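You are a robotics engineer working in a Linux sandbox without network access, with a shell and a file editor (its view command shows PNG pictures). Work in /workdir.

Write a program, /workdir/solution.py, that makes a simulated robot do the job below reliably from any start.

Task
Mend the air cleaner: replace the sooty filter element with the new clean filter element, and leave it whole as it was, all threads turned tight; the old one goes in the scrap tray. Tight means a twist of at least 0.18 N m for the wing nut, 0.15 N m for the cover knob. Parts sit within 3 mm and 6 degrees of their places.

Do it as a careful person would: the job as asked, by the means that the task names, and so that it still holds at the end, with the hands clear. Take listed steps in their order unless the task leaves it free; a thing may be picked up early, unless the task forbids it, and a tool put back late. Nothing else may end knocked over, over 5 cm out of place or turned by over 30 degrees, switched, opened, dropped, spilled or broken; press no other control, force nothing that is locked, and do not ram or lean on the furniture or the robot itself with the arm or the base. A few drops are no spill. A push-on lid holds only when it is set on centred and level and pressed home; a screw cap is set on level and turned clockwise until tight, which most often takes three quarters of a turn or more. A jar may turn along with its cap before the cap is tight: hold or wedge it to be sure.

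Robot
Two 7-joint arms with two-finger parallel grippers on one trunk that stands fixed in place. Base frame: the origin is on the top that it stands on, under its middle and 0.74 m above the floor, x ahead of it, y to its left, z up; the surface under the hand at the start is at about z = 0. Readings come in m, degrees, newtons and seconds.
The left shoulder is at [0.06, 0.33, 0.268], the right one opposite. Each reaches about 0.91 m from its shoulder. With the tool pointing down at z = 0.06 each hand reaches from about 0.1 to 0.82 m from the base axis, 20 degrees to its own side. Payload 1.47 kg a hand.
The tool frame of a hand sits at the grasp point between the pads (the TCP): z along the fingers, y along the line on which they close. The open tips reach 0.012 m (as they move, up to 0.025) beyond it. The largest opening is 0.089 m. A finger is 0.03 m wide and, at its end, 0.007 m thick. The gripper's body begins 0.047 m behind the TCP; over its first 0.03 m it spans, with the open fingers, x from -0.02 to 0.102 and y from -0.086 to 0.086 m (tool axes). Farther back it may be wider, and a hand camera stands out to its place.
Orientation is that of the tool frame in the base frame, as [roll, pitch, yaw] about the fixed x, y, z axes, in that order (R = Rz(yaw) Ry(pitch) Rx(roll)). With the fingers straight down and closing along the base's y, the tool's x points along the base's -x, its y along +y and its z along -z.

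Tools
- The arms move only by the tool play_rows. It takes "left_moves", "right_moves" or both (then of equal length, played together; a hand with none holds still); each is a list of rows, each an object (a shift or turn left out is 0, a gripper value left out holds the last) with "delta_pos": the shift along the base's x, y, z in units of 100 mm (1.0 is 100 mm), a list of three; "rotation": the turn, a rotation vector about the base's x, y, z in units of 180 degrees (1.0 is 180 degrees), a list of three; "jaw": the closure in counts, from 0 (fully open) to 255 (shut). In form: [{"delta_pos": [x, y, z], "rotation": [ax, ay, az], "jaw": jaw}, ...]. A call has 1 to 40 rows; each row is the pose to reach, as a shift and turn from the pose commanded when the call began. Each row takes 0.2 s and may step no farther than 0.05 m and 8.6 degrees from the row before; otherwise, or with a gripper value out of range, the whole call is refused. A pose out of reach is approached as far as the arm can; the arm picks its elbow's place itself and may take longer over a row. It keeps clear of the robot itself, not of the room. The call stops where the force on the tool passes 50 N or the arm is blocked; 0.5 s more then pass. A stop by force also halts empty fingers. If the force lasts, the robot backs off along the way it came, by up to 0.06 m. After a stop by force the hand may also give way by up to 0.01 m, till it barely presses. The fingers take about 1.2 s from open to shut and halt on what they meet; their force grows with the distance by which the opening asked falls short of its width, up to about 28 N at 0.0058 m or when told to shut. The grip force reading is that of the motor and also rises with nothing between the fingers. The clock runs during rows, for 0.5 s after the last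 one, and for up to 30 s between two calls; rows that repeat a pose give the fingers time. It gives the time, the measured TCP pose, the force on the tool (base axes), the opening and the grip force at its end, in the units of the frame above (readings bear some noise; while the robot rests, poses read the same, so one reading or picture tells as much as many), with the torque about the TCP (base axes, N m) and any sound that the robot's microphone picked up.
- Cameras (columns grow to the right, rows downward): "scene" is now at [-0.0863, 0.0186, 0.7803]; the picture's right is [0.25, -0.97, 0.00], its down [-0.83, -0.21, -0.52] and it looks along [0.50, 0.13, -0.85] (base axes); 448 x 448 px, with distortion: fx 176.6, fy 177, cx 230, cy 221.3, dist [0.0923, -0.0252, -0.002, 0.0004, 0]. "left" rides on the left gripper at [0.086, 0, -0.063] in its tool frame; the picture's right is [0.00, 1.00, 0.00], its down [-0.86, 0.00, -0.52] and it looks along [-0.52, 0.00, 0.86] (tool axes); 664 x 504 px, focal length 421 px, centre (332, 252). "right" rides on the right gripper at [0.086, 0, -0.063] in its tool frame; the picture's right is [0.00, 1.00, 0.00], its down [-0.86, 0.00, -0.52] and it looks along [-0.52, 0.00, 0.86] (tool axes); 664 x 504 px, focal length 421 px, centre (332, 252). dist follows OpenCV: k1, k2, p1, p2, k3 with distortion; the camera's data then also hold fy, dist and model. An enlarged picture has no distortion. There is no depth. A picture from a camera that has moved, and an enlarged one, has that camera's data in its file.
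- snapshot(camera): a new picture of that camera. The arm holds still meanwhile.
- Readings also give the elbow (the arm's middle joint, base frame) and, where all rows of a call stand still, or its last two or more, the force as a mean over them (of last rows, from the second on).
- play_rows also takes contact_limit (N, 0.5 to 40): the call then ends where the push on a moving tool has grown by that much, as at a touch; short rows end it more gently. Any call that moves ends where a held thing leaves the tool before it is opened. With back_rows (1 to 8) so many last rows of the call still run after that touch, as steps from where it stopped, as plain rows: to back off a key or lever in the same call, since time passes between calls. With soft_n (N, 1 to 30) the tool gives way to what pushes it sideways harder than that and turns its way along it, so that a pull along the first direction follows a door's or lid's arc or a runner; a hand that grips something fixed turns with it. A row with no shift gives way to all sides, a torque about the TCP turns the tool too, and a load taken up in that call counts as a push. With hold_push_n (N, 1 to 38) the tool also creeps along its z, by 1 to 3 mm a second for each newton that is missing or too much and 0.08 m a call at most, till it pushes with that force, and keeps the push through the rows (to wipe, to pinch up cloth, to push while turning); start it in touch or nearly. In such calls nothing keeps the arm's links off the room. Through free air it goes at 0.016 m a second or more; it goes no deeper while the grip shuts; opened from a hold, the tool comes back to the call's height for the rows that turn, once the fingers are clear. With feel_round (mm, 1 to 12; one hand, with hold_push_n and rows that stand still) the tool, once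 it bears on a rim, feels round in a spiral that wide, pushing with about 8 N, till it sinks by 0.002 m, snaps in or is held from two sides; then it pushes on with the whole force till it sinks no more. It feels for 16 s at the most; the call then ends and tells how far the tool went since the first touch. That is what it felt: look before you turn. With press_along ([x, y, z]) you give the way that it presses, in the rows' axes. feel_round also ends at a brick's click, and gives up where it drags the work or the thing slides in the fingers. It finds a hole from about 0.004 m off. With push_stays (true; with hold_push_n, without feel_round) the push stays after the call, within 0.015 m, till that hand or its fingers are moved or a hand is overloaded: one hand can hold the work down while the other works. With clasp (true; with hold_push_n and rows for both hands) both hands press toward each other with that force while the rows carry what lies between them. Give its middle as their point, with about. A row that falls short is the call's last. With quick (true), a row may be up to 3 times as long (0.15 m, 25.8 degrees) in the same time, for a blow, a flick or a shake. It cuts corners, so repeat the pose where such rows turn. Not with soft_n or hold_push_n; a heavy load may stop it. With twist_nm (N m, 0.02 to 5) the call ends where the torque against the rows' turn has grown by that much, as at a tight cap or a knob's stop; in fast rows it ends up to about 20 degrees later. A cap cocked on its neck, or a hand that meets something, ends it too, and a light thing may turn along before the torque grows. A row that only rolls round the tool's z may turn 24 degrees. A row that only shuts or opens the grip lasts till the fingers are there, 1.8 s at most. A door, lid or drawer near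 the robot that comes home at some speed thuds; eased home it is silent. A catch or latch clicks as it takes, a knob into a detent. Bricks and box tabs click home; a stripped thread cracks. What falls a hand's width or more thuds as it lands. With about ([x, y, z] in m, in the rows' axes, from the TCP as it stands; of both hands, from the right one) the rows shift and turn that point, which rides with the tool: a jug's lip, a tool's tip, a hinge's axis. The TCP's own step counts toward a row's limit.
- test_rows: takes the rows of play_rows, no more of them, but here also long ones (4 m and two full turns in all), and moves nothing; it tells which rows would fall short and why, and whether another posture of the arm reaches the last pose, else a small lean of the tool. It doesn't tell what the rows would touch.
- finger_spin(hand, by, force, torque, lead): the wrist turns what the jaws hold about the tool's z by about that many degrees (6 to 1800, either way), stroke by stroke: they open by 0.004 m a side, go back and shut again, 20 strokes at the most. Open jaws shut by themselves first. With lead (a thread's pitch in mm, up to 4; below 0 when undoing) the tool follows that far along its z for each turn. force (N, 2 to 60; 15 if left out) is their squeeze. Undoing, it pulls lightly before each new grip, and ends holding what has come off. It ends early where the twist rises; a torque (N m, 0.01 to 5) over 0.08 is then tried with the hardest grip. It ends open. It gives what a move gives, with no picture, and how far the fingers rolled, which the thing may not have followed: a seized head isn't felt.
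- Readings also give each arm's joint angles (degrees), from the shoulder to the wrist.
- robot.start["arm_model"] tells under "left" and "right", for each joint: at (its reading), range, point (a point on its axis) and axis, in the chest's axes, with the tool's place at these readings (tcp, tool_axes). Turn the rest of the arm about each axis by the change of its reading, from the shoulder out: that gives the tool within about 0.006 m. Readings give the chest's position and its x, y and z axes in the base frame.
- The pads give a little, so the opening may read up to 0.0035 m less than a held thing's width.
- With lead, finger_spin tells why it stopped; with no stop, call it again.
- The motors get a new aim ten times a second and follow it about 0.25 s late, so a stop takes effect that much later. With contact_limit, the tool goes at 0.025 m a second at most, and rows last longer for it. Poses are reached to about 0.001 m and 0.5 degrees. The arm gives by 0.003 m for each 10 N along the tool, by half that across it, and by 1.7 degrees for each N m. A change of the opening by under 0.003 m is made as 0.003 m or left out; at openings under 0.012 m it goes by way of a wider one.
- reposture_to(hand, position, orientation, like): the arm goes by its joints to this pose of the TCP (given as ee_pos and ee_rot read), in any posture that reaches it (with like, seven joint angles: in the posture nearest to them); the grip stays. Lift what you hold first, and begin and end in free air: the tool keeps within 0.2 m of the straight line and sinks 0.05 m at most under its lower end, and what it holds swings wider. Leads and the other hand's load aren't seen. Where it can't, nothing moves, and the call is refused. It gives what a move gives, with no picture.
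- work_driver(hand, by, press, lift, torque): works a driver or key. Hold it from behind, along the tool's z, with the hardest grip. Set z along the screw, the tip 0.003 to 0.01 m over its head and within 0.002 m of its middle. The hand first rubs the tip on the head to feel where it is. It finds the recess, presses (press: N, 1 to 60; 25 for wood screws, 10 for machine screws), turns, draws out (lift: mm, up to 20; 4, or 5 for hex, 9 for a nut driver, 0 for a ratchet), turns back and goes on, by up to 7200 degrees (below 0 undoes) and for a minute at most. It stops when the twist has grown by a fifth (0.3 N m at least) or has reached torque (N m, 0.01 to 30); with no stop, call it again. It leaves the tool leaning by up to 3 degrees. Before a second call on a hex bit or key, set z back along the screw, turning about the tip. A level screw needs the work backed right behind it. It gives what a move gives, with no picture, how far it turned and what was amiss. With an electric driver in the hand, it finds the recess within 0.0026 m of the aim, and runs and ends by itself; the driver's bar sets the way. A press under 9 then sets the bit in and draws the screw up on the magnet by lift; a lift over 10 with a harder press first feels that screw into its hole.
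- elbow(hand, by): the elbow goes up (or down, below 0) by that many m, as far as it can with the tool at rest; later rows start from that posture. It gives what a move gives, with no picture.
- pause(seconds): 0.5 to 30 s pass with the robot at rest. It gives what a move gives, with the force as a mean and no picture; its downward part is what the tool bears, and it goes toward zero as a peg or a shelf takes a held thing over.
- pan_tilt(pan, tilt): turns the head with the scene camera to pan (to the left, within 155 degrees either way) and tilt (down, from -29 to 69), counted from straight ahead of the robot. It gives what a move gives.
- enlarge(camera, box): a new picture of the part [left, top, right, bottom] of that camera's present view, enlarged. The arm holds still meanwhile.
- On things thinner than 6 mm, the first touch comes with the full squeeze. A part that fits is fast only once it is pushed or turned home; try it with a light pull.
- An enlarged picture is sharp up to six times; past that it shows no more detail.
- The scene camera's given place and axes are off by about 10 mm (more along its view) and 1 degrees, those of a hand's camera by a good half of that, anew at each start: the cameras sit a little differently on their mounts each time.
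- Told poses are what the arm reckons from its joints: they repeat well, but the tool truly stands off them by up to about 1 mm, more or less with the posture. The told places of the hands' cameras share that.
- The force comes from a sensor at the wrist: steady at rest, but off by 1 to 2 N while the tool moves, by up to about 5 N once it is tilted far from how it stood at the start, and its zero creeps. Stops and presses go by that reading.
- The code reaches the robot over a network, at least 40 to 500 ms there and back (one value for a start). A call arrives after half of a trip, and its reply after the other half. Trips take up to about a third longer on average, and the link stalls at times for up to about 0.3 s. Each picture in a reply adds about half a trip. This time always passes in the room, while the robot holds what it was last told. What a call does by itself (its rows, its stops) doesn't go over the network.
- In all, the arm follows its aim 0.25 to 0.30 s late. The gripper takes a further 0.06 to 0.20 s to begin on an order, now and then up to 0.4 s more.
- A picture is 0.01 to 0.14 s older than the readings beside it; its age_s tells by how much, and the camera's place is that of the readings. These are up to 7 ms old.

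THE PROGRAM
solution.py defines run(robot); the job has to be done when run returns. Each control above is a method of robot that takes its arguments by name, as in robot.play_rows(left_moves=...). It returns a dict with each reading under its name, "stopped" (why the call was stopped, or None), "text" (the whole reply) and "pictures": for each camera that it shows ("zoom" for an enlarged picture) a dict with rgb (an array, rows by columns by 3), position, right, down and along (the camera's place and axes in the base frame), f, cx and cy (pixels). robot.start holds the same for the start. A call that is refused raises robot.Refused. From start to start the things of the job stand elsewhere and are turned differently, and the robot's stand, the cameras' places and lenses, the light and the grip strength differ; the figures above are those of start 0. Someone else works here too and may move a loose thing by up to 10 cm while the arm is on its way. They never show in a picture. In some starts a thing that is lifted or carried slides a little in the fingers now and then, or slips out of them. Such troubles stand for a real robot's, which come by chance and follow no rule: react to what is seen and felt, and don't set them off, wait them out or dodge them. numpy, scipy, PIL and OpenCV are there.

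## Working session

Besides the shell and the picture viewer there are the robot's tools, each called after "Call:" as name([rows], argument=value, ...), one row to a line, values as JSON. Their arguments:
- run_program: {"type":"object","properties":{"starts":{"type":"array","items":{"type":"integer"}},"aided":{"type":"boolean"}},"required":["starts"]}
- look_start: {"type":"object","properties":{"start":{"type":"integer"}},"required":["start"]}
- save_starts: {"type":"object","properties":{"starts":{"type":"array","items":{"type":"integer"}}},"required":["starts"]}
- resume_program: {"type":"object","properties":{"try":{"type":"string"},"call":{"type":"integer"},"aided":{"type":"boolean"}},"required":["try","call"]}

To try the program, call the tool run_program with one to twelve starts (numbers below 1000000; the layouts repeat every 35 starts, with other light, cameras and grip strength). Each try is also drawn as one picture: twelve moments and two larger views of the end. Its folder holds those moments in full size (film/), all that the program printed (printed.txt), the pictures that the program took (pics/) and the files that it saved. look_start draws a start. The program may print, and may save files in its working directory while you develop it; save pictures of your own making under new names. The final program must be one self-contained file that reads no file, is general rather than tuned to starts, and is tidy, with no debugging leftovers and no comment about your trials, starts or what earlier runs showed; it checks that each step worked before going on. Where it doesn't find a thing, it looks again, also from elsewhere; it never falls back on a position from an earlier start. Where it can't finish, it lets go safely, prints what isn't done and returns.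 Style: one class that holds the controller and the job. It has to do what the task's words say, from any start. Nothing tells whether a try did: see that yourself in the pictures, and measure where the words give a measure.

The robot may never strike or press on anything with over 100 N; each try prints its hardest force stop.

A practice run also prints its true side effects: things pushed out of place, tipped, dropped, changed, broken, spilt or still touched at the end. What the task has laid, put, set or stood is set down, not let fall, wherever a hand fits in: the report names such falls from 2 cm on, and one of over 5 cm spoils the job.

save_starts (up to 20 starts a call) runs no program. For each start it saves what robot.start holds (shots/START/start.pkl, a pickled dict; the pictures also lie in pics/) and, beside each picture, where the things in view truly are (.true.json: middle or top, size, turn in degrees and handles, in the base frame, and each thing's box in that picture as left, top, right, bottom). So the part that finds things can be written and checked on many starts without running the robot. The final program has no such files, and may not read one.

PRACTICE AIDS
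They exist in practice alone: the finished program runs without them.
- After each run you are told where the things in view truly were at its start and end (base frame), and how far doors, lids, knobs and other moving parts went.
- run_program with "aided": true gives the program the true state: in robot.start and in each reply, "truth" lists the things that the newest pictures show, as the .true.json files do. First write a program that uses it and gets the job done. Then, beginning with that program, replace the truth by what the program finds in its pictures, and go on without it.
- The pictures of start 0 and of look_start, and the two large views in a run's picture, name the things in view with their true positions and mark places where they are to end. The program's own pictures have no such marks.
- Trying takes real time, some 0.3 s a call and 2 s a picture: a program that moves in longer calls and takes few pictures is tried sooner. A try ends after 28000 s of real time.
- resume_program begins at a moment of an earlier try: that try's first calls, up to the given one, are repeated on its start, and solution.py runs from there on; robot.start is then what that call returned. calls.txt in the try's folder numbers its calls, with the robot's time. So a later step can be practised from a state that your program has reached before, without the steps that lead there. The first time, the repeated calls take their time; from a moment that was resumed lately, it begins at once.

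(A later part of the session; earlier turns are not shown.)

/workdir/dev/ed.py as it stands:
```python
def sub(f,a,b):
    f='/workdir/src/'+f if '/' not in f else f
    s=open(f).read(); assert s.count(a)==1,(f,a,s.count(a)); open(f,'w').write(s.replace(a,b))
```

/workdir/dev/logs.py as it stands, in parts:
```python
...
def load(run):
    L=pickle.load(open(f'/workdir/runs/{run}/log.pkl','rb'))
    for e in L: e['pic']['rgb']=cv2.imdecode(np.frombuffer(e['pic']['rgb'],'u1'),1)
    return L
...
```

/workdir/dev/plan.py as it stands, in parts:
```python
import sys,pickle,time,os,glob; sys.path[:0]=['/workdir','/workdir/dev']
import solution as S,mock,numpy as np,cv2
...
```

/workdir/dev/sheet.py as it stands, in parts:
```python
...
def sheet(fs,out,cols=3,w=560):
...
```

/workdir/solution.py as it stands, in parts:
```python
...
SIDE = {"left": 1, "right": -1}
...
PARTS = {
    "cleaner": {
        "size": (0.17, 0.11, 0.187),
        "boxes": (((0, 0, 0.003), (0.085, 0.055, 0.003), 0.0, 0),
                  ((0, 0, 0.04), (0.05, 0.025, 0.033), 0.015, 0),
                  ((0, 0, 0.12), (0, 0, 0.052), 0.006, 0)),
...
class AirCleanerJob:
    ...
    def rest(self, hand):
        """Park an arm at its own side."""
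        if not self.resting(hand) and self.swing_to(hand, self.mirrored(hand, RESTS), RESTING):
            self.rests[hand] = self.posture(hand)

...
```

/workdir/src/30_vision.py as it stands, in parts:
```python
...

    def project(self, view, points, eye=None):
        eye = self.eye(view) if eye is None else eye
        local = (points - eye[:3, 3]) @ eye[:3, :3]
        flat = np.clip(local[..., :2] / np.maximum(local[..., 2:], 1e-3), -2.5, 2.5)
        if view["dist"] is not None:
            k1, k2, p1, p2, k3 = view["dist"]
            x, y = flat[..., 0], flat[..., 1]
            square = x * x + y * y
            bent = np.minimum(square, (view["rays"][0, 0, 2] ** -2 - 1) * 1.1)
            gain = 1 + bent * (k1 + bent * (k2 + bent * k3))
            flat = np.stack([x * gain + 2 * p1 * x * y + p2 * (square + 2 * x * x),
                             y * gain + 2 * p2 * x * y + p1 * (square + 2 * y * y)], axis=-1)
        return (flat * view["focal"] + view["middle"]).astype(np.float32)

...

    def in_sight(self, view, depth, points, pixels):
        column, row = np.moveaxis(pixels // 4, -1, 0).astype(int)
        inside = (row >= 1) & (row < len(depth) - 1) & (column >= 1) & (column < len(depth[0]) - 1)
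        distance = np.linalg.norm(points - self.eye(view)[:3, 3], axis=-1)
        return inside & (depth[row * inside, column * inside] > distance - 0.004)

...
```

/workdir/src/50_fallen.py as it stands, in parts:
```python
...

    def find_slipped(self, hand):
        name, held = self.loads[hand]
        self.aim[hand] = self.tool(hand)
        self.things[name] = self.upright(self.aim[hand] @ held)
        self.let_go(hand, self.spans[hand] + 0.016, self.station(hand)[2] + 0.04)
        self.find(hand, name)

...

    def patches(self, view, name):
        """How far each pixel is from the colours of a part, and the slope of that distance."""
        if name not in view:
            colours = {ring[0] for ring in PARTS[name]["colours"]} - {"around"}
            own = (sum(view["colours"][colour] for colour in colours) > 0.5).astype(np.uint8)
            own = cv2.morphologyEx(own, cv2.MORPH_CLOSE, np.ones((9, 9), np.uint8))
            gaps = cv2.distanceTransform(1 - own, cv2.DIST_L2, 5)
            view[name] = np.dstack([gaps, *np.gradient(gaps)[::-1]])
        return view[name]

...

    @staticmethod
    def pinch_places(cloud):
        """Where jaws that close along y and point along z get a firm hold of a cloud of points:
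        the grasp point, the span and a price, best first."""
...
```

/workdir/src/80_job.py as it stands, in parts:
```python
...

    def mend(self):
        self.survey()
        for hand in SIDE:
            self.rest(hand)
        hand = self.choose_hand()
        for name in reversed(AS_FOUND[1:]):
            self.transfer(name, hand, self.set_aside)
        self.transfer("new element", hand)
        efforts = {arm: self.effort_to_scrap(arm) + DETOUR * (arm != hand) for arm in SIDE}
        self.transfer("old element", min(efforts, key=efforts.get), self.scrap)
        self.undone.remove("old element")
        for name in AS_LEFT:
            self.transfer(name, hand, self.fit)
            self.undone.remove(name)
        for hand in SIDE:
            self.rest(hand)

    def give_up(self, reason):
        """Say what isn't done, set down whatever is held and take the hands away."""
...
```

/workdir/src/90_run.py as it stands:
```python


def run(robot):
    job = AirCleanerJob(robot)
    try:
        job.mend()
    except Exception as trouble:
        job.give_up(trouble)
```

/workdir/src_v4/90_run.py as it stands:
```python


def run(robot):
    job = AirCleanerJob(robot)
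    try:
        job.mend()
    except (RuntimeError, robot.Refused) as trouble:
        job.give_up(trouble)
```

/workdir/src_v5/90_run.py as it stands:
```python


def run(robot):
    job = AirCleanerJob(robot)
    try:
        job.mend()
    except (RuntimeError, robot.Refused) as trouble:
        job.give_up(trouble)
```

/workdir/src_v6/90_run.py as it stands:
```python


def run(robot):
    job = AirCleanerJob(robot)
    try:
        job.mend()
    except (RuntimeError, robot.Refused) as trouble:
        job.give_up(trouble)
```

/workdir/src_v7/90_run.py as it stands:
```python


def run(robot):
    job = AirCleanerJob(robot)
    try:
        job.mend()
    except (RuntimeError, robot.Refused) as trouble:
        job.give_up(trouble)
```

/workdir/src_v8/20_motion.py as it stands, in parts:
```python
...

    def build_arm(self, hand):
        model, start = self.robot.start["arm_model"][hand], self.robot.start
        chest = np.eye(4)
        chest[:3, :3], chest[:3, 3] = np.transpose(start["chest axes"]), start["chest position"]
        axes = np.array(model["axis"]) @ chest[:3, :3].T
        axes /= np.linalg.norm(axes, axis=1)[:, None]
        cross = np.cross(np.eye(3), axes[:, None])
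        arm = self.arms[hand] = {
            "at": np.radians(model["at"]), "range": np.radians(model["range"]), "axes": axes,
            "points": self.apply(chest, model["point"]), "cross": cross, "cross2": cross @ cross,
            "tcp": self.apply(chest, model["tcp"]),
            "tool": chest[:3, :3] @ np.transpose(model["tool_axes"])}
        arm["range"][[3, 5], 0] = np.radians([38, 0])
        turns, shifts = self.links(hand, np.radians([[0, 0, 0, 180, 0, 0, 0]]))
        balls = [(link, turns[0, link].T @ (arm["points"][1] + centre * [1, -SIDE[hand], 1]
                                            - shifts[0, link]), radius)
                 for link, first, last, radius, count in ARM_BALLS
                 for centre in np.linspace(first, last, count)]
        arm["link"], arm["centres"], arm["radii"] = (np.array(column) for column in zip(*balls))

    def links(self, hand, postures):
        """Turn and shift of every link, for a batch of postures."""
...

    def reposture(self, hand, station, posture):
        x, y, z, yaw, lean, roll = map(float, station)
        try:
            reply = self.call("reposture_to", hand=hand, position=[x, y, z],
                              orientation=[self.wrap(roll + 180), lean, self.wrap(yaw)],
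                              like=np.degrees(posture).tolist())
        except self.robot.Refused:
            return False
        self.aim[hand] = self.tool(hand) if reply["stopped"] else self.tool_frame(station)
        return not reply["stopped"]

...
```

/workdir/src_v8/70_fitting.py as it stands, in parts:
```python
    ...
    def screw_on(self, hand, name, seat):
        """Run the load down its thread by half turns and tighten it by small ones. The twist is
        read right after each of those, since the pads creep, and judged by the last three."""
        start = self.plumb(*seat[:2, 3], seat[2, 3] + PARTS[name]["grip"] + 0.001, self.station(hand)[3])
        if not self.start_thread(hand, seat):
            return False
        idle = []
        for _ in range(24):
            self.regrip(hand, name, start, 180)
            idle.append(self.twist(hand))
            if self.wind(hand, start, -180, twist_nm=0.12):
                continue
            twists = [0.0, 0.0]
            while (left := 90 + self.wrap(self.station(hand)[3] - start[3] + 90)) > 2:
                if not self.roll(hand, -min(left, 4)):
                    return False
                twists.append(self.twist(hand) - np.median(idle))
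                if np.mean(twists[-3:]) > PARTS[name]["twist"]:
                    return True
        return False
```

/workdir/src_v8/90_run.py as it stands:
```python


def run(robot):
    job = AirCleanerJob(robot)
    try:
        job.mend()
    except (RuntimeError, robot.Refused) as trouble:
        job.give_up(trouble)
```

```bash
cd /workdir; grep -il "crack\|strip" runs/0[34]*/out.txt; grep -ho "heard[^|]*\|sound[^|]*\|microphone[^|]*" runs/040*/out.txt | sort | uniq -c; dev/build.sh src/90_run.py; python3 - <<'EOF'
import ast,re
s=open('/workdir/solution.py').read(); t=ast.parse(s)
for n in ast.walk(t):
    if isinstance(n,ast.FunctionDef):
        c=len(re.findall(r'\b'+n.name+r'\b',s))
        if c<2: print('unused',n.name)
        used={x.id for x in ast.walk(n) if isinstance(x,ast.Name) and isinstance(x.ctx,ast.Load)}
        for a in n.args.args:
            if a.arg not in used: print('arg',n.name,a.arg)
        for x in ast.walk(n):
            if isinstance(x,ast.Name) and isinstance(x.ctx,ast.Store) and x.id not in used and x.id!='_': print('var',n.name,x.id)
        if not ast.get_docstring(n) and n.end_lineno-n.lineno>8: print('nodoc',n.name,n.end_lineno-n.lineno)
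for n in t.body:
    if isinstance(n,ast.Assign):
        for x in n.targets:
            if len(re.findall(r'\b'+x.id+r'\b',s))<2: print('const',x.id)
print(len(s.split('\n')),len(s))
EOF
cat runs/040_start240/calls.txt | sed -n 515,523p | cut -c1-300; ls runs/040_start240/pics | head -5; du -sh runs; df -h /workdir | tail -1
```

```text
unused __init__
nodoc __init__ 21
nodoc build_arm 18
nodoc reposture 9
nodoc project 12
arg patches self
nodoc mend 15
2139 117917
515 1119.2 s snapshot
516 1121.8 s play_rows
517 1122.9 s play_rows
518 1124.4 s play_rows
519 1126.0 s play_rows
520 1127.3 s play_rows
521 1133.2 s play_rows
522 1134.2 s play_rows
523 1135.3 s play_rows
000_left.json
000_left.png
000_right.json
000_right.png
000_scene.json
4.9G	runs
/dev/vda        252G  6.9G   75G   9% /
```

```bash
cd /workdir; for s in 213 224 242 233; do echo == $s; grep -n "FIT nut True\|FIT knob True" runs/040_start$s/out.txt | cut -d: -f1 | while read n; do sed -n "$((n-22)),$((n-1))p" runs/040_start$s/out.txt | grep " play " | grep -o "Tz [-0-9.]*" | cut -d' ' -f2 | tr '\n' ' '; echo; done; done
```

```text
== 213
0.03 0.01 0.03 0.01 0.04 0.0 -0.06 0.09 0.12 0.18 0.2 0.16 0.26 0.27 0.29 0.0 -0.01 -0.01 
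-0.02 0.02 0.0 0.02 -0.03 0.03 -0.02 -0.1 0.11 0.16 0.17 0.21 0.17 0.3 0.33 0.01 0.0 0.0 
== 224
0.01 0.0 -0.01 -0.09 0.14 0.1 0.19 0.1 0.15 0.22 0.31 0.24 0.17 0.4 0.33 0.0 0.01 0.01 
0.02 0.02 0.0 0.03 0.04 0.09 0.01 -0.07 0.14 0.14 0.14 0.23 0.24 0.2 0.38 0.01 0.0 0.0 
== 242
0.01 0.05 0.0 0.05 -0.1 0.13 0.13 0.14 0.18 0.19 0.24 0.22 0.34 0.33 0.42 0.01 0.01 0.01 
0.03 0.0 0.03 -0.01 -0.01 0.0 -0.04 -0.02 -0.11 0.17 0.19 0.08 0.29 0.26 0.36 0.01 0.0 0.0 
== 233
0.0 0.04 0.03 0.03 0.05 0.02 -0.15 0.16 0.15 0.21 0.15 0.32 0.33 0.23 0.42 0.0 0.01 -0.01 
-0.01 -0.02 -0.01 0.03 -0.03 -0.12 0.17 0.06 0.16 0.18 0.24 0.15 0.27 0.25 0.46 0.0 0.0 0.0 
```

```bash
cd /workdir; python3 - <<'EOF'
import sys; sys.path.insert(0,'/workdir/dev')
from ed import sub
sub('70_fitting.py','''                if np.mean(twists[-3:]) > PARTS[name]["twist"]:
                    return True
''','''                if np.mean(twists[-3:]) > PARTS[name]["twist"]:
                    print(f"The {name} is tightened to {np.mean(twists[-3:]):.2f} N m.")
                    return True
''')
sub('80_job.py','''    def mend(self):
''','''    def mend(self):
        """Take the cleaner apart, scrap the old element and build it up again with the new one."""
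''')
sub('80_job.py','''            self.undone.remove(name)
        for hand in SIDE:
            self.rest(hand)
''','''            self.undone.remove(name)
        for hand in SIDE:
            self.rest(hand)
        print("The air cleaner is mended, and the old element is in the scrap tray.")
''')
sub('20_motion.py','''    def build_arm(self, hand):
''','''    def build_arm(self, hand):
        """Note an arm's joints in the base frame, and hang the balls on its links."""
''')
sub('20_motion.py','''    def reposture(self, hand, station, posture):
''','''    def reposture(self, hand, station, posture):
        """Go to a station in about this posture; tell whether the arm got there."""
''')
sub('30_vision.py','''    def project(self, view, points, eye=None):
''','''    def project(self, view, points, eye=None):
        """The pixels at which a view shows some points."""
''')
sub('30_vision.py','''    def in_sight(self, view, depth, points, pixels):
''','''    def in_sight(self, view, depth, points, pixels):
        """Which points lie inside the picture and before all that is known to block it."""
''')
sub('50_fallen.py','''    def patches(self, view, name):
''','''    @staticmethod
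    def patches(view, name):
''')
sub('50_fallen.py','''    def find_slipped(self, hand):
''','''    def find_slipped(self, hand):
        """Open the jaws that have lost their load, and look for it."""
''')
EOF
dev/build.sh src/90_run.py; python3 -c "import solution"; cp -r src src_v9; md5sum solution.py
```

```text
07badab769d58ae0ed2acfed5bb2c8ef  solution.py
```

Call:
run_program(starts=[1000,1001,1002,1003,1004,1005,1006,1007,1008,1009,1010,1011])

```text
start 1000: the program ran to its end; ended at 1061 s after 468 calls; force stops 0; side effects: none; picture: runs/041_start1000/film.png
truly, at the start (base frame, m): clean filter element middle [0.251, 0.109, 0.024], turned -64.0 degrees; filter cover middle [0.1, 0.18, 0.123], turned 90.0 degrees; cover knob middle [0.1, 0.18, 0.176], turned 90.0 degrees; scrap tray top [0.172, -0.072, 0.004], turned 167.0 degrees
truly, at the end (base frame, m): clean filter element middle [0.1, 0.18, 0.102], turned -90.0 degrees; foam sleeve middle [0.058, 0.622, 0.021], turned -90.0 degrees; filter cover middle [0.221, 0.55, 0.045], turned -45.0 degrees; wing nut middle [0.139, -0.21, 0.01], turned 179.0 degrees; cover knob middle [0.039, -0.181, 0.009], turned -135.0 degrees; sooty filter element middle [0.17, -0.071, 0.028], turned 167.0 degrees; scrap tray top [0.172, -0.072, 0.004], turned 167.0 degrees
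Not finished: the sleeve could not be taken. Not put in place: sleeve, plate, nut, cover, knob.

start 1001: the program ran to its end; ended at 1152 s after 566 calls; force stops 0; side effects: none; picture: runs/041_start1001/film.png
truly, at the start (base frame, m): clean filter element middle [0.197, -0.139, 0.024], turned 105.0 degrees; filter cover middle [0.05, -0.17, 0.123], turned 90.0 degrees; cover knob middle [0.05, -0.17, 0.176], turned 90.0 degrees; scrap tray top [0.206, -0.404, 0.004], turned 73.0 degrees
truly, at the end (base frame, m): filter cover middle [0.05, -0.17, 0.123], turned 90.0 degrees; cover knob middle [0.05, -0.17, 0.176], turned -12.0 degrees; sooty filter element middle [0.206, -0.405, 0.028], turned -57.0 degrees; scrap tray top [0.206, -0.404, 0.004], turned 73.0 degrees
The nut is tightened to 0.31 N m.
The knob is tightened to 0.29 N m.
The air cleaner is mended, and the old element is in the scrap tray.

start 1002: the program ran to its end; ended at 1235 s after 564 calls; force stops 0; side effects: none; picture: runs/041_start1002/film.png
truly, at the start (base frame, m): clean filter element middle [0.483, 0.021, 0.024], turned 57.0 degrees; filter cover middle [0.4, 0.18, 0.123], turned 90.0 degrees; cover knob middle [0.4, 0.18, 0.176], turned 90.0 degrees; scrap tray top [0.3, -0.217, 0.004], turned 88.0 degrees; air cleaner leaflet middle [0.228, 0.148, 0.133], turned 93.0 degrees; scrap tray middle [0.3, -0.217, 0.013], turned 88.0 degrees
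truly, at the end (base frame, m): clean filter element middle [0.401, 0.18, 0.102], turned 90.0 degrees; filter cover middle [0.401, 0.179, 0.123], turned 89.0 degrees; cover knob middle [0.4, 0.18, 0.176], turned 143.0 degrees; sooty filter element middle [0.302, -0.212, 0.028], turned 63.0 degrees; scrap tray top [0.301, -0.216, 0.004], turned 88.0 degrees
The nut is tightened to 0.30 N m.
The knob is tightened to 0.25 N m.
The air cleaner is mended, and the old element is in the scrap tray.

start 1003: the program ran to its end; ended at 1224 s after 594 calls; force stops 0; side effects: none; picture: runs/041_start1003/film.png
truly, at the start (base frame, m): clean filter element middle [0.2, -0.305, 0.024], turned -126.0 degrees; filter cover middle [0.1, -0.17, 0.123], turned 90.0 degrees; cover knob middle [0.1, -0.17, 0.176], turned 90.0 degrees; scrap tray top [0.203, -0.574, 0.004], turned 96.0 degrees; scrap tray middle [0.203, -0.574, 0.013], turned 96.0 degrees
truly, at the end (base frame, m): filter cover middle [0.099, -0.17, 0.123], turned 90.0 degrees; cover knob middle [0.1, -0.17, 0.176], turned -43.0 degrees; sooty filter element middle [0.202, -0.573, 0.028], turned -84.0 degrees; scrap tray top [0.203, -0.574, 0.004], turned 96.0 degrees
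The nut is tightened to 0.31 N m.
The knob is tightened to 0.29 N m.
The air cleaner is mended, and the old element is in the scrap tray.

start 1004: the program ran to its end; ended at 1105 s after 505 calls; force stops 0; side effects: none; picture: runs/041_start1004/film.png
truly, at the start (base frame, m): clean filter element middle [0.061, 0.178, 0.024], turned 130.0 degrees; filter cover middle [0.15, -0.03, 0.123], turned -90.0 degrees; cover knob middle [0.15, -0.03, 0.176], turned -90.0 degrees; scrap tray top [0.228, 0.249, 0.004], turned -113.0 degrees; air cleaner leaflet middle [0.44, 0.07, 0.133], turned -87.0 degrees; scrap tray middle [0.228, 0.249, 0.013], turned -113.0 degrees
truly, at the end (base frame, m): filter cover middle [0.15, -0.03, 0.123], turned -90.0 degrees; cover knob middle [0.15, -0.03, 0.176], turned -71.0 degrees; sooty filter element middle [0.228, 0.249, 0.028], turned -113.0 degrees
The nut is tightened to 0.28 N m.
The knob is tightened to 0.29 N m.
The air cleaner is mended, and the old element is in the scrap tray.

start 1005: the program ran to its end; ended at 1304 s after 644 calls; force stops 0; side effects: none; picture: runs/041_start1005/film.png
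truly, at the start (base frame, m): clean filter element middle [0.2, -0.281, 0.024], turned 75.0 degrees; filter cover middle [0.05, -0.17, 0.123], turned 90.0 degrees; cover knob middle [0.05, -0.17, 0.176], turned 90.0 degrees; scrap tray top [0.072, -0.523, 0.004], turned 92.0 degrees
truly, at the end (base frame, m): clean filter element middle [0.05, -0.17, 0.102], turned 90.0 degrees; filter plate middle [0.049, -0.17, 0.132], turned 90.0 degrees; filter cover middle [0.05, -0.17, 0.123], turned 89.0 degrees; wing nut middle [0.05, -0.17, 0.149], turned 164.0 degrees; cover knob middle [0.05, -0.17, 0.176], turned 136.0 degrees; sooty filter element middle [0.056, -0.541, 0.028], turned -88.0 degrees; scrap tray top [0.072, -0.523, 0.004], turned 92.0 degrees
The nut is tightened to 0.29 N m.
The knob is tightened to 0.25 N m.
The air cleaner is mended, and the old element is in the scrap tray.

start 1006: the program ran to its end; ended at 1076 s after 571 calls; force stops 0; side effects: none; picture: runs/041_start1006/film.png
truly, at the start (base frame, m): clean filter element middle [0.378, 0.006, 0.024], turned 2.0 degrees; filter cover middle [0.35, 0.13, 0.123], turned 90.0 degrees; cover knob middle [0.35, 0.13, 0.176], turned 90.0 degrees; scrap tray top [0.44, -0.171, 0.004], turned -73.0 degrees; air cleaner leaflet middle [0.182, 0.006, 0.133], turned 90.0 degrees; scrap tray middle [0.44, -0.171, 0.013], turned -73.0 degrees
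truly, at the end (base frame, m): filter cover middle [0.351, 0.13, 0.123], turned 90.0 degrees; cover knob middle [0.35, 0.13, 0.176], turned -118.0 degrees; sooty filter element middle [0.452, -0.166, 0.028], turned 108.0 degrees; scrap tray top [0.44, -0.171, 0.004], turned -73.0 degrees
The nut is tightened to 0.29 N m.
The knob is tightened to 0.27 N m.
The air cleaner is mended, and the old element is in the scrap tray.

start 1007: the program ran to its end; ended at 1025 s after 518 calls; force stops 0; side effects: none; picture: runs/041_start1007/film.png
truly, at the start (base frame, m): clean filter element middle [0.568, -0.024, 0.024], turned -118.0 degrees; filter cover middle [0.4, 0.08, 0.123], turned 90.0 degrees; cover knob middle [0.4, 0.08, 0.176], turned 90.0 degrees; scrap tray top [0.252, -0.307, 0.004], turned 108.0 degrees; air cleaner leaflet middle [0.217, 0.087, 0.133], turned 92.0 degrees
truly, at the end (base frame, m): clean filter element middle [0.4, 0.079, 0.102], turned -90.0 degrees; filter cover middle [0.401, 0.08, 0.123], turned 90.0 degrees; cover knob middle [0.4, 0.08, 0.176], turned 101.0 degrees; sooty filter element middle [0.254, -0.311, 0.028], turned -47.0 degrees; scrap tray top [0.253, -0.308, 0.004], turned 108.0 degrees
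The nut is tightened to 0.28 N m.
The knob is tightened to 0.27 N m.
The air cleaner is mended, and the old element is in the scrap tray.

start 1008: the program ran to its end; ended at 1038 s after 523 calls; force stops 0; side effects: none; picture: runs/041_start1008/film.png
truly, at the start (base frame, m): clean filter element middle [0.056, 0.183, 0.024], turned -68.0 degrees; filter cover middle [0.15, -0.03, 0.123], turned -90.0 degrees; cover knob middle [0.15, -0.03, 0.176], turned -90.0 degrees; scrap tray top [0.204, 0.301, 0.004], turned -71.0 degrees; air cleaner leaflet middle [0.447, 0.01, 0.133], turned -98.0 degrees
truly, at the end (base frame, m): filter cover middle [0.15, -0.03, 0.123], turned -90.0 degrees; cover knob middle [0.15, -0.03, 0.176], turned -71.0 degrees; sooty filter element middle [0.224, 0.292, 0.028], turned -71.0 degrees; scrap tray top [0.204, 0.301, 0.004], turned -71.0 degrees
The nut is tightened to 0.28 N m.
The knob is tightened to 0.29 N m.
The air cleaner is mended, and the old element is in the scrap tray.

start 1009: the program ran to its end; ended at 1460 s after 678 calls; force stops 0; side effects: none; picture: runs/041_start1009/film.png
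truly, at the start (base frame, m): clean filter element middle [0.258, -0.117, 0.024], turned 179.0 degrees; filter cover middle [0.1, 0.18, 0.123], turned 90.0 degrees; cover knob middle [0.1, 0.18, 0.176], turned 90.0 degrees; scrap tray top [0.128, -0.048, 0.004], turned 92.0 degrees
truly, at the end (base frame, m): filter cover middle [0.1, 0.18, 0.123], turned 90.0 degrees; cover knob middle [0.1, 0.18, 0.176], turned -125.0 degrees; sooty filter element middle [0.127, -0.049, 0.028], turned -138.0 degrees; scrap tray top [0.128, -0.048, 0.004], turned 92.0 degrees
The nut is tightened to 0.30 N m.
The knob is tightened to 0.27 N m.
The air cleaner is mended, and the old element is in the scrap tray.

start 1010: the program ran to its end; ended at 1168 s after 567 calls; force stops 0; side effects: none; picture: runs/041_start1010/film.png
truly, at the start (base frame, m): clean filter element middle [0.222, -0.123, 0.024], turned 75.0 degrees; filter cover middle [0.05, 0.13, 0.123], turned 90.0 degrees; cover knob middle [0.05, 0.13, 0.176], turned 90.0 degrees; scrap tray top [0.046, -0.161, 0.004], turned 96.0 degrees
truly, at the end (base frame, m): filter cover middle [0.05, 0.129, 0.123], turned 90.0 degrees; cover knob middle [0.05, 0.13, 0.176], turned 102.0 degrees; sooty filter element middle [0.046, -0.162, 0.028], turned 46.0 degrees; scrap tray top [0.046, -0.162, 0.004], turned 96.0 degrees
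The nut is tightened to 0.32 N m.
The knob is tightened to 0.27 N m.
The air cleaner is mended, and the old element is in the scrap tray.

start 1011: the program ran to its end; ended at 1112 s after 523 calls; force stops 0; side effects: none; picture: runs/041_start1011/film.png
truly, at the start (base frame, m): clean filter element middle [0.001, 0.197, 0.024], turned 119.0 degrees; filter cover middle [0.15, 0.07, 0.123], turned -90.0 degrees; cover knob middle [0.15, 0.07, 0.176], turned -90.0 degrees; scrap tray top [0.222, 0.327, 0.004], turned -85.0 degrees; air cleaner leaflet middle [0.411, 0.01, 0.133], turned -89.0 degrees; scrap tray middle [0.222, 0.327, 0.013], turned -85.0 degrees
truly, at the end (base frame, m): filter cover middle [0.149, 0.07, 0.123], turned -90.0 degrees; cover knob middle [0.15, 0.07, 0.176], turned -15.0 degrees; sooty filter element middle [0.222, 0.324, 0.028], turned -85.0 degrees; scrap tray top [0.222, 0.327, 0.004], turned -85.0 degrees
The nut is tightened to 0.28 N m.
The knob is tightened to 0.26 N m.
The air cleaner is mended, and the old element is in the scrap tray.
```

View /workdir/runs/041_start1000/film.png

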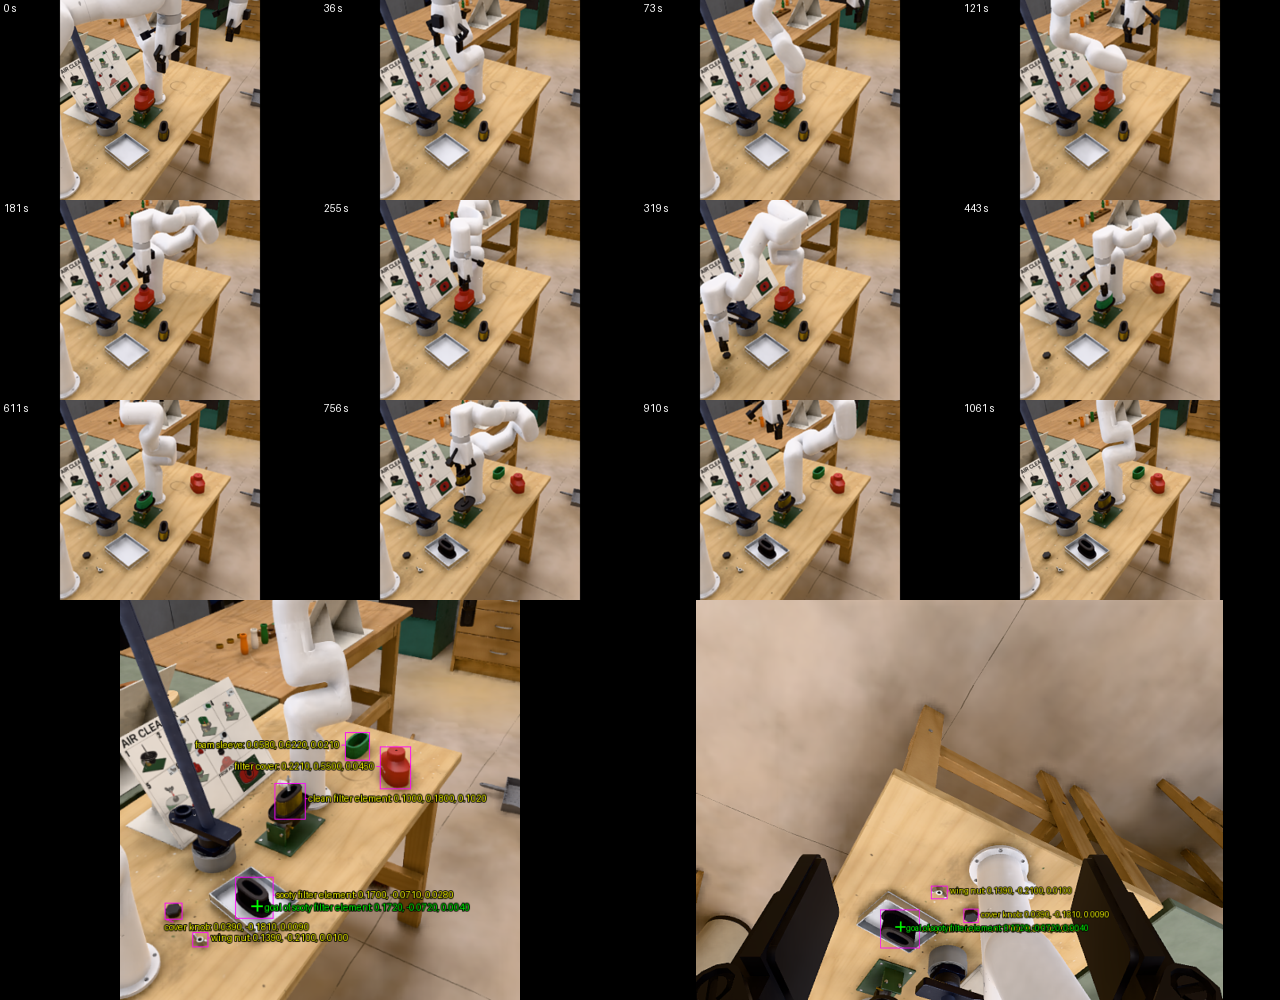

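```bash
cd /workdir; tail -150 runs/041_start1000/calls.txt | awk '{printf "%s:%s:%s ", $1,$2,substr($4,1,4)}'; echo; ls runs/041_start1000/pics | tail -40 | tr '\n' ' '; cat runs/041_start1000/pics/$(ls runs/041_start1000/pics | grep json | tail -1)
```

```text
319:677.3:play 320:680.2:repo 321:683.1:repo 322:684.8:test 323:686.2:play 324:687.5:play 325:688.8:paus 326:689.0:snap 327:691.1:play 328:692.3:play 329:696.5:play 330:698.6:play 331:702.2:play 332:702.9:test 333:704.0:play 334:706.8:play 335:708.2:play 336:709.4:paus 337:709.7:snap 338:714.4:play 339:716.3:play 340:718.7:play 341:720.5:play 342:721.9:play 343:723.7:play 344:724.7:play 345:726.0:paus 346:726.2:snap 347:730.1:play 348:731.1:play 349:732.1:play 350:733.3:paus 351:733.5:snap 352:735.3:play 353:736.2:play 354:738.8:play 355:741.0:play 356:743.4:play 357:745.0:test 358:746.9:play 359:748.9:play 360:749.9:play 361:751.1:paus 362:751.4:snap 363:755.8:play 364:756.8:play 365:762.6:play 366:764.4:play 367:765.8:play 368:767.6:play 369:768.6:play 370:769.8:paus 371:770.1:snap 372:775.3:play 373:776.5:play 374:779.3:repo 375:782.0:repo 376:784.2:play 377:785.6:play 378:786.9:paus 379:787.1:snap 380:789.0:play 381:790.0:play 382:792.6:play 383:795.2:play 384:796.6:play 385:801.8:play 386:803.0:play 387:805.8:repo 388:808.7:repo 389:810.3:test 390:811.8:play 391:814.6:play 392:816.2:play 393:817.5:paus 394:818.7:paus 395:820.1:play 396:821.9:play 397:822.9:play 398:824.2:play 399:825.4:play 400:826.7:paus 401:826.9:snap 402:831.5:play 403:832.7:paus 404:833.0:snap 405:864.1:play 406:865.7:play 407:866.9:paus 408:867.1:snap 409:869.4:play 410:870.4:play 411:871.6:paus 412:871.9:snap 413:876.4:play 414:877.7:paus 415:877.9:snap 416:909.8:play 417:911.0:play 418:912.2:paus 419:912.5:snap 420:915.3:play 421:917.7:play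 422:918.9:paus 423:919.2:snap 424:923.8:play 425:925.0:paus 426:925.2:snap 427:935.9:play 428:937.1:play 429:940.5:repo 430:941.7:paus 431:942.0:snap 432:945.8:repo 433:947.0:paus 434:947.3:snap 435:950.6:repo 436:953.7:repo 437:957.6:repo 438:958.8:paus 439:959.1:snap 440:962.3:repo 441:963.5:paus 442:963.8:snap 443:969.1:repo 444:971.4:repo 445:973.7:repo 446:975.8:repo 447:976.4:test 448:979.6:play 449:981.8:play 450:983.0:paus 451:983.3:snap 452:986.7:test 453:988.0:play 454:990.4:play 455:991.6:paus 456:991.9:snap 457:1005.6:play 458:1011.8:play 459:1017.9:play 460:1023.5:play 461:1029.8:play 462:1035.9:play 463:1042.7:play 464:1049.0:play 465:1055.3:play 466:1056.5:play 467:1058.7:repo 468:1060.9:repo 
385_left.json 385_left.png 395_left.json 395_left.png 400_left.json 400_left.png 411_left.json 411_left.png 421_left.json 421_left.png 429_left.json 429_left.png 452_left.json 452_left.png 455_left.json 455_left.png 460_left.json 460_left.png 464_left.json 464_left.png 467_left.json 467_left.png 472_left.json 472_left.png 476_left.json 476_left.png 479_left.json 479_left.png 484_left.json 484_left.png 487_left.json 487_left.png 493_right.json 493_right.png 496_right.json 496_right.png 505_left.json 505_left.png 510_left.json 510_left.png {"position": [0.3079, 0.0989, 0.3061], "right": [-0.5005, -0.8657, -0.002], "down": [-0.7402, 0.4268, 0.5195], "along": [-0.4489, 0.2615, -0.8545], "f": 420.7, "cx": 332.0, "cy": 252.0, "age_s": 0.113}
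```

```bash
cd /workdir; python3 - <<'EOF'
import sys,glob,json,cv2,numpy as np
sys.path.insert(0,'dev'); from sheet import sheet
fs=sorted(glob.glob('runs/041_start1000/pics/*.png'))[-16:]
ims=[]
for f in fs:
    im=cv2.imread(f); p=json.load(open(f[:-3]+'json'))['position']; cv2.putText(im,f.split('/')[-1]+str(np.round(p,2)),(5,25),0,0.8,(255,0,255),2); ims.append(im)
sheet(ims,'pics/s.png',4,440)
EOF
```

```text
(no output)
```

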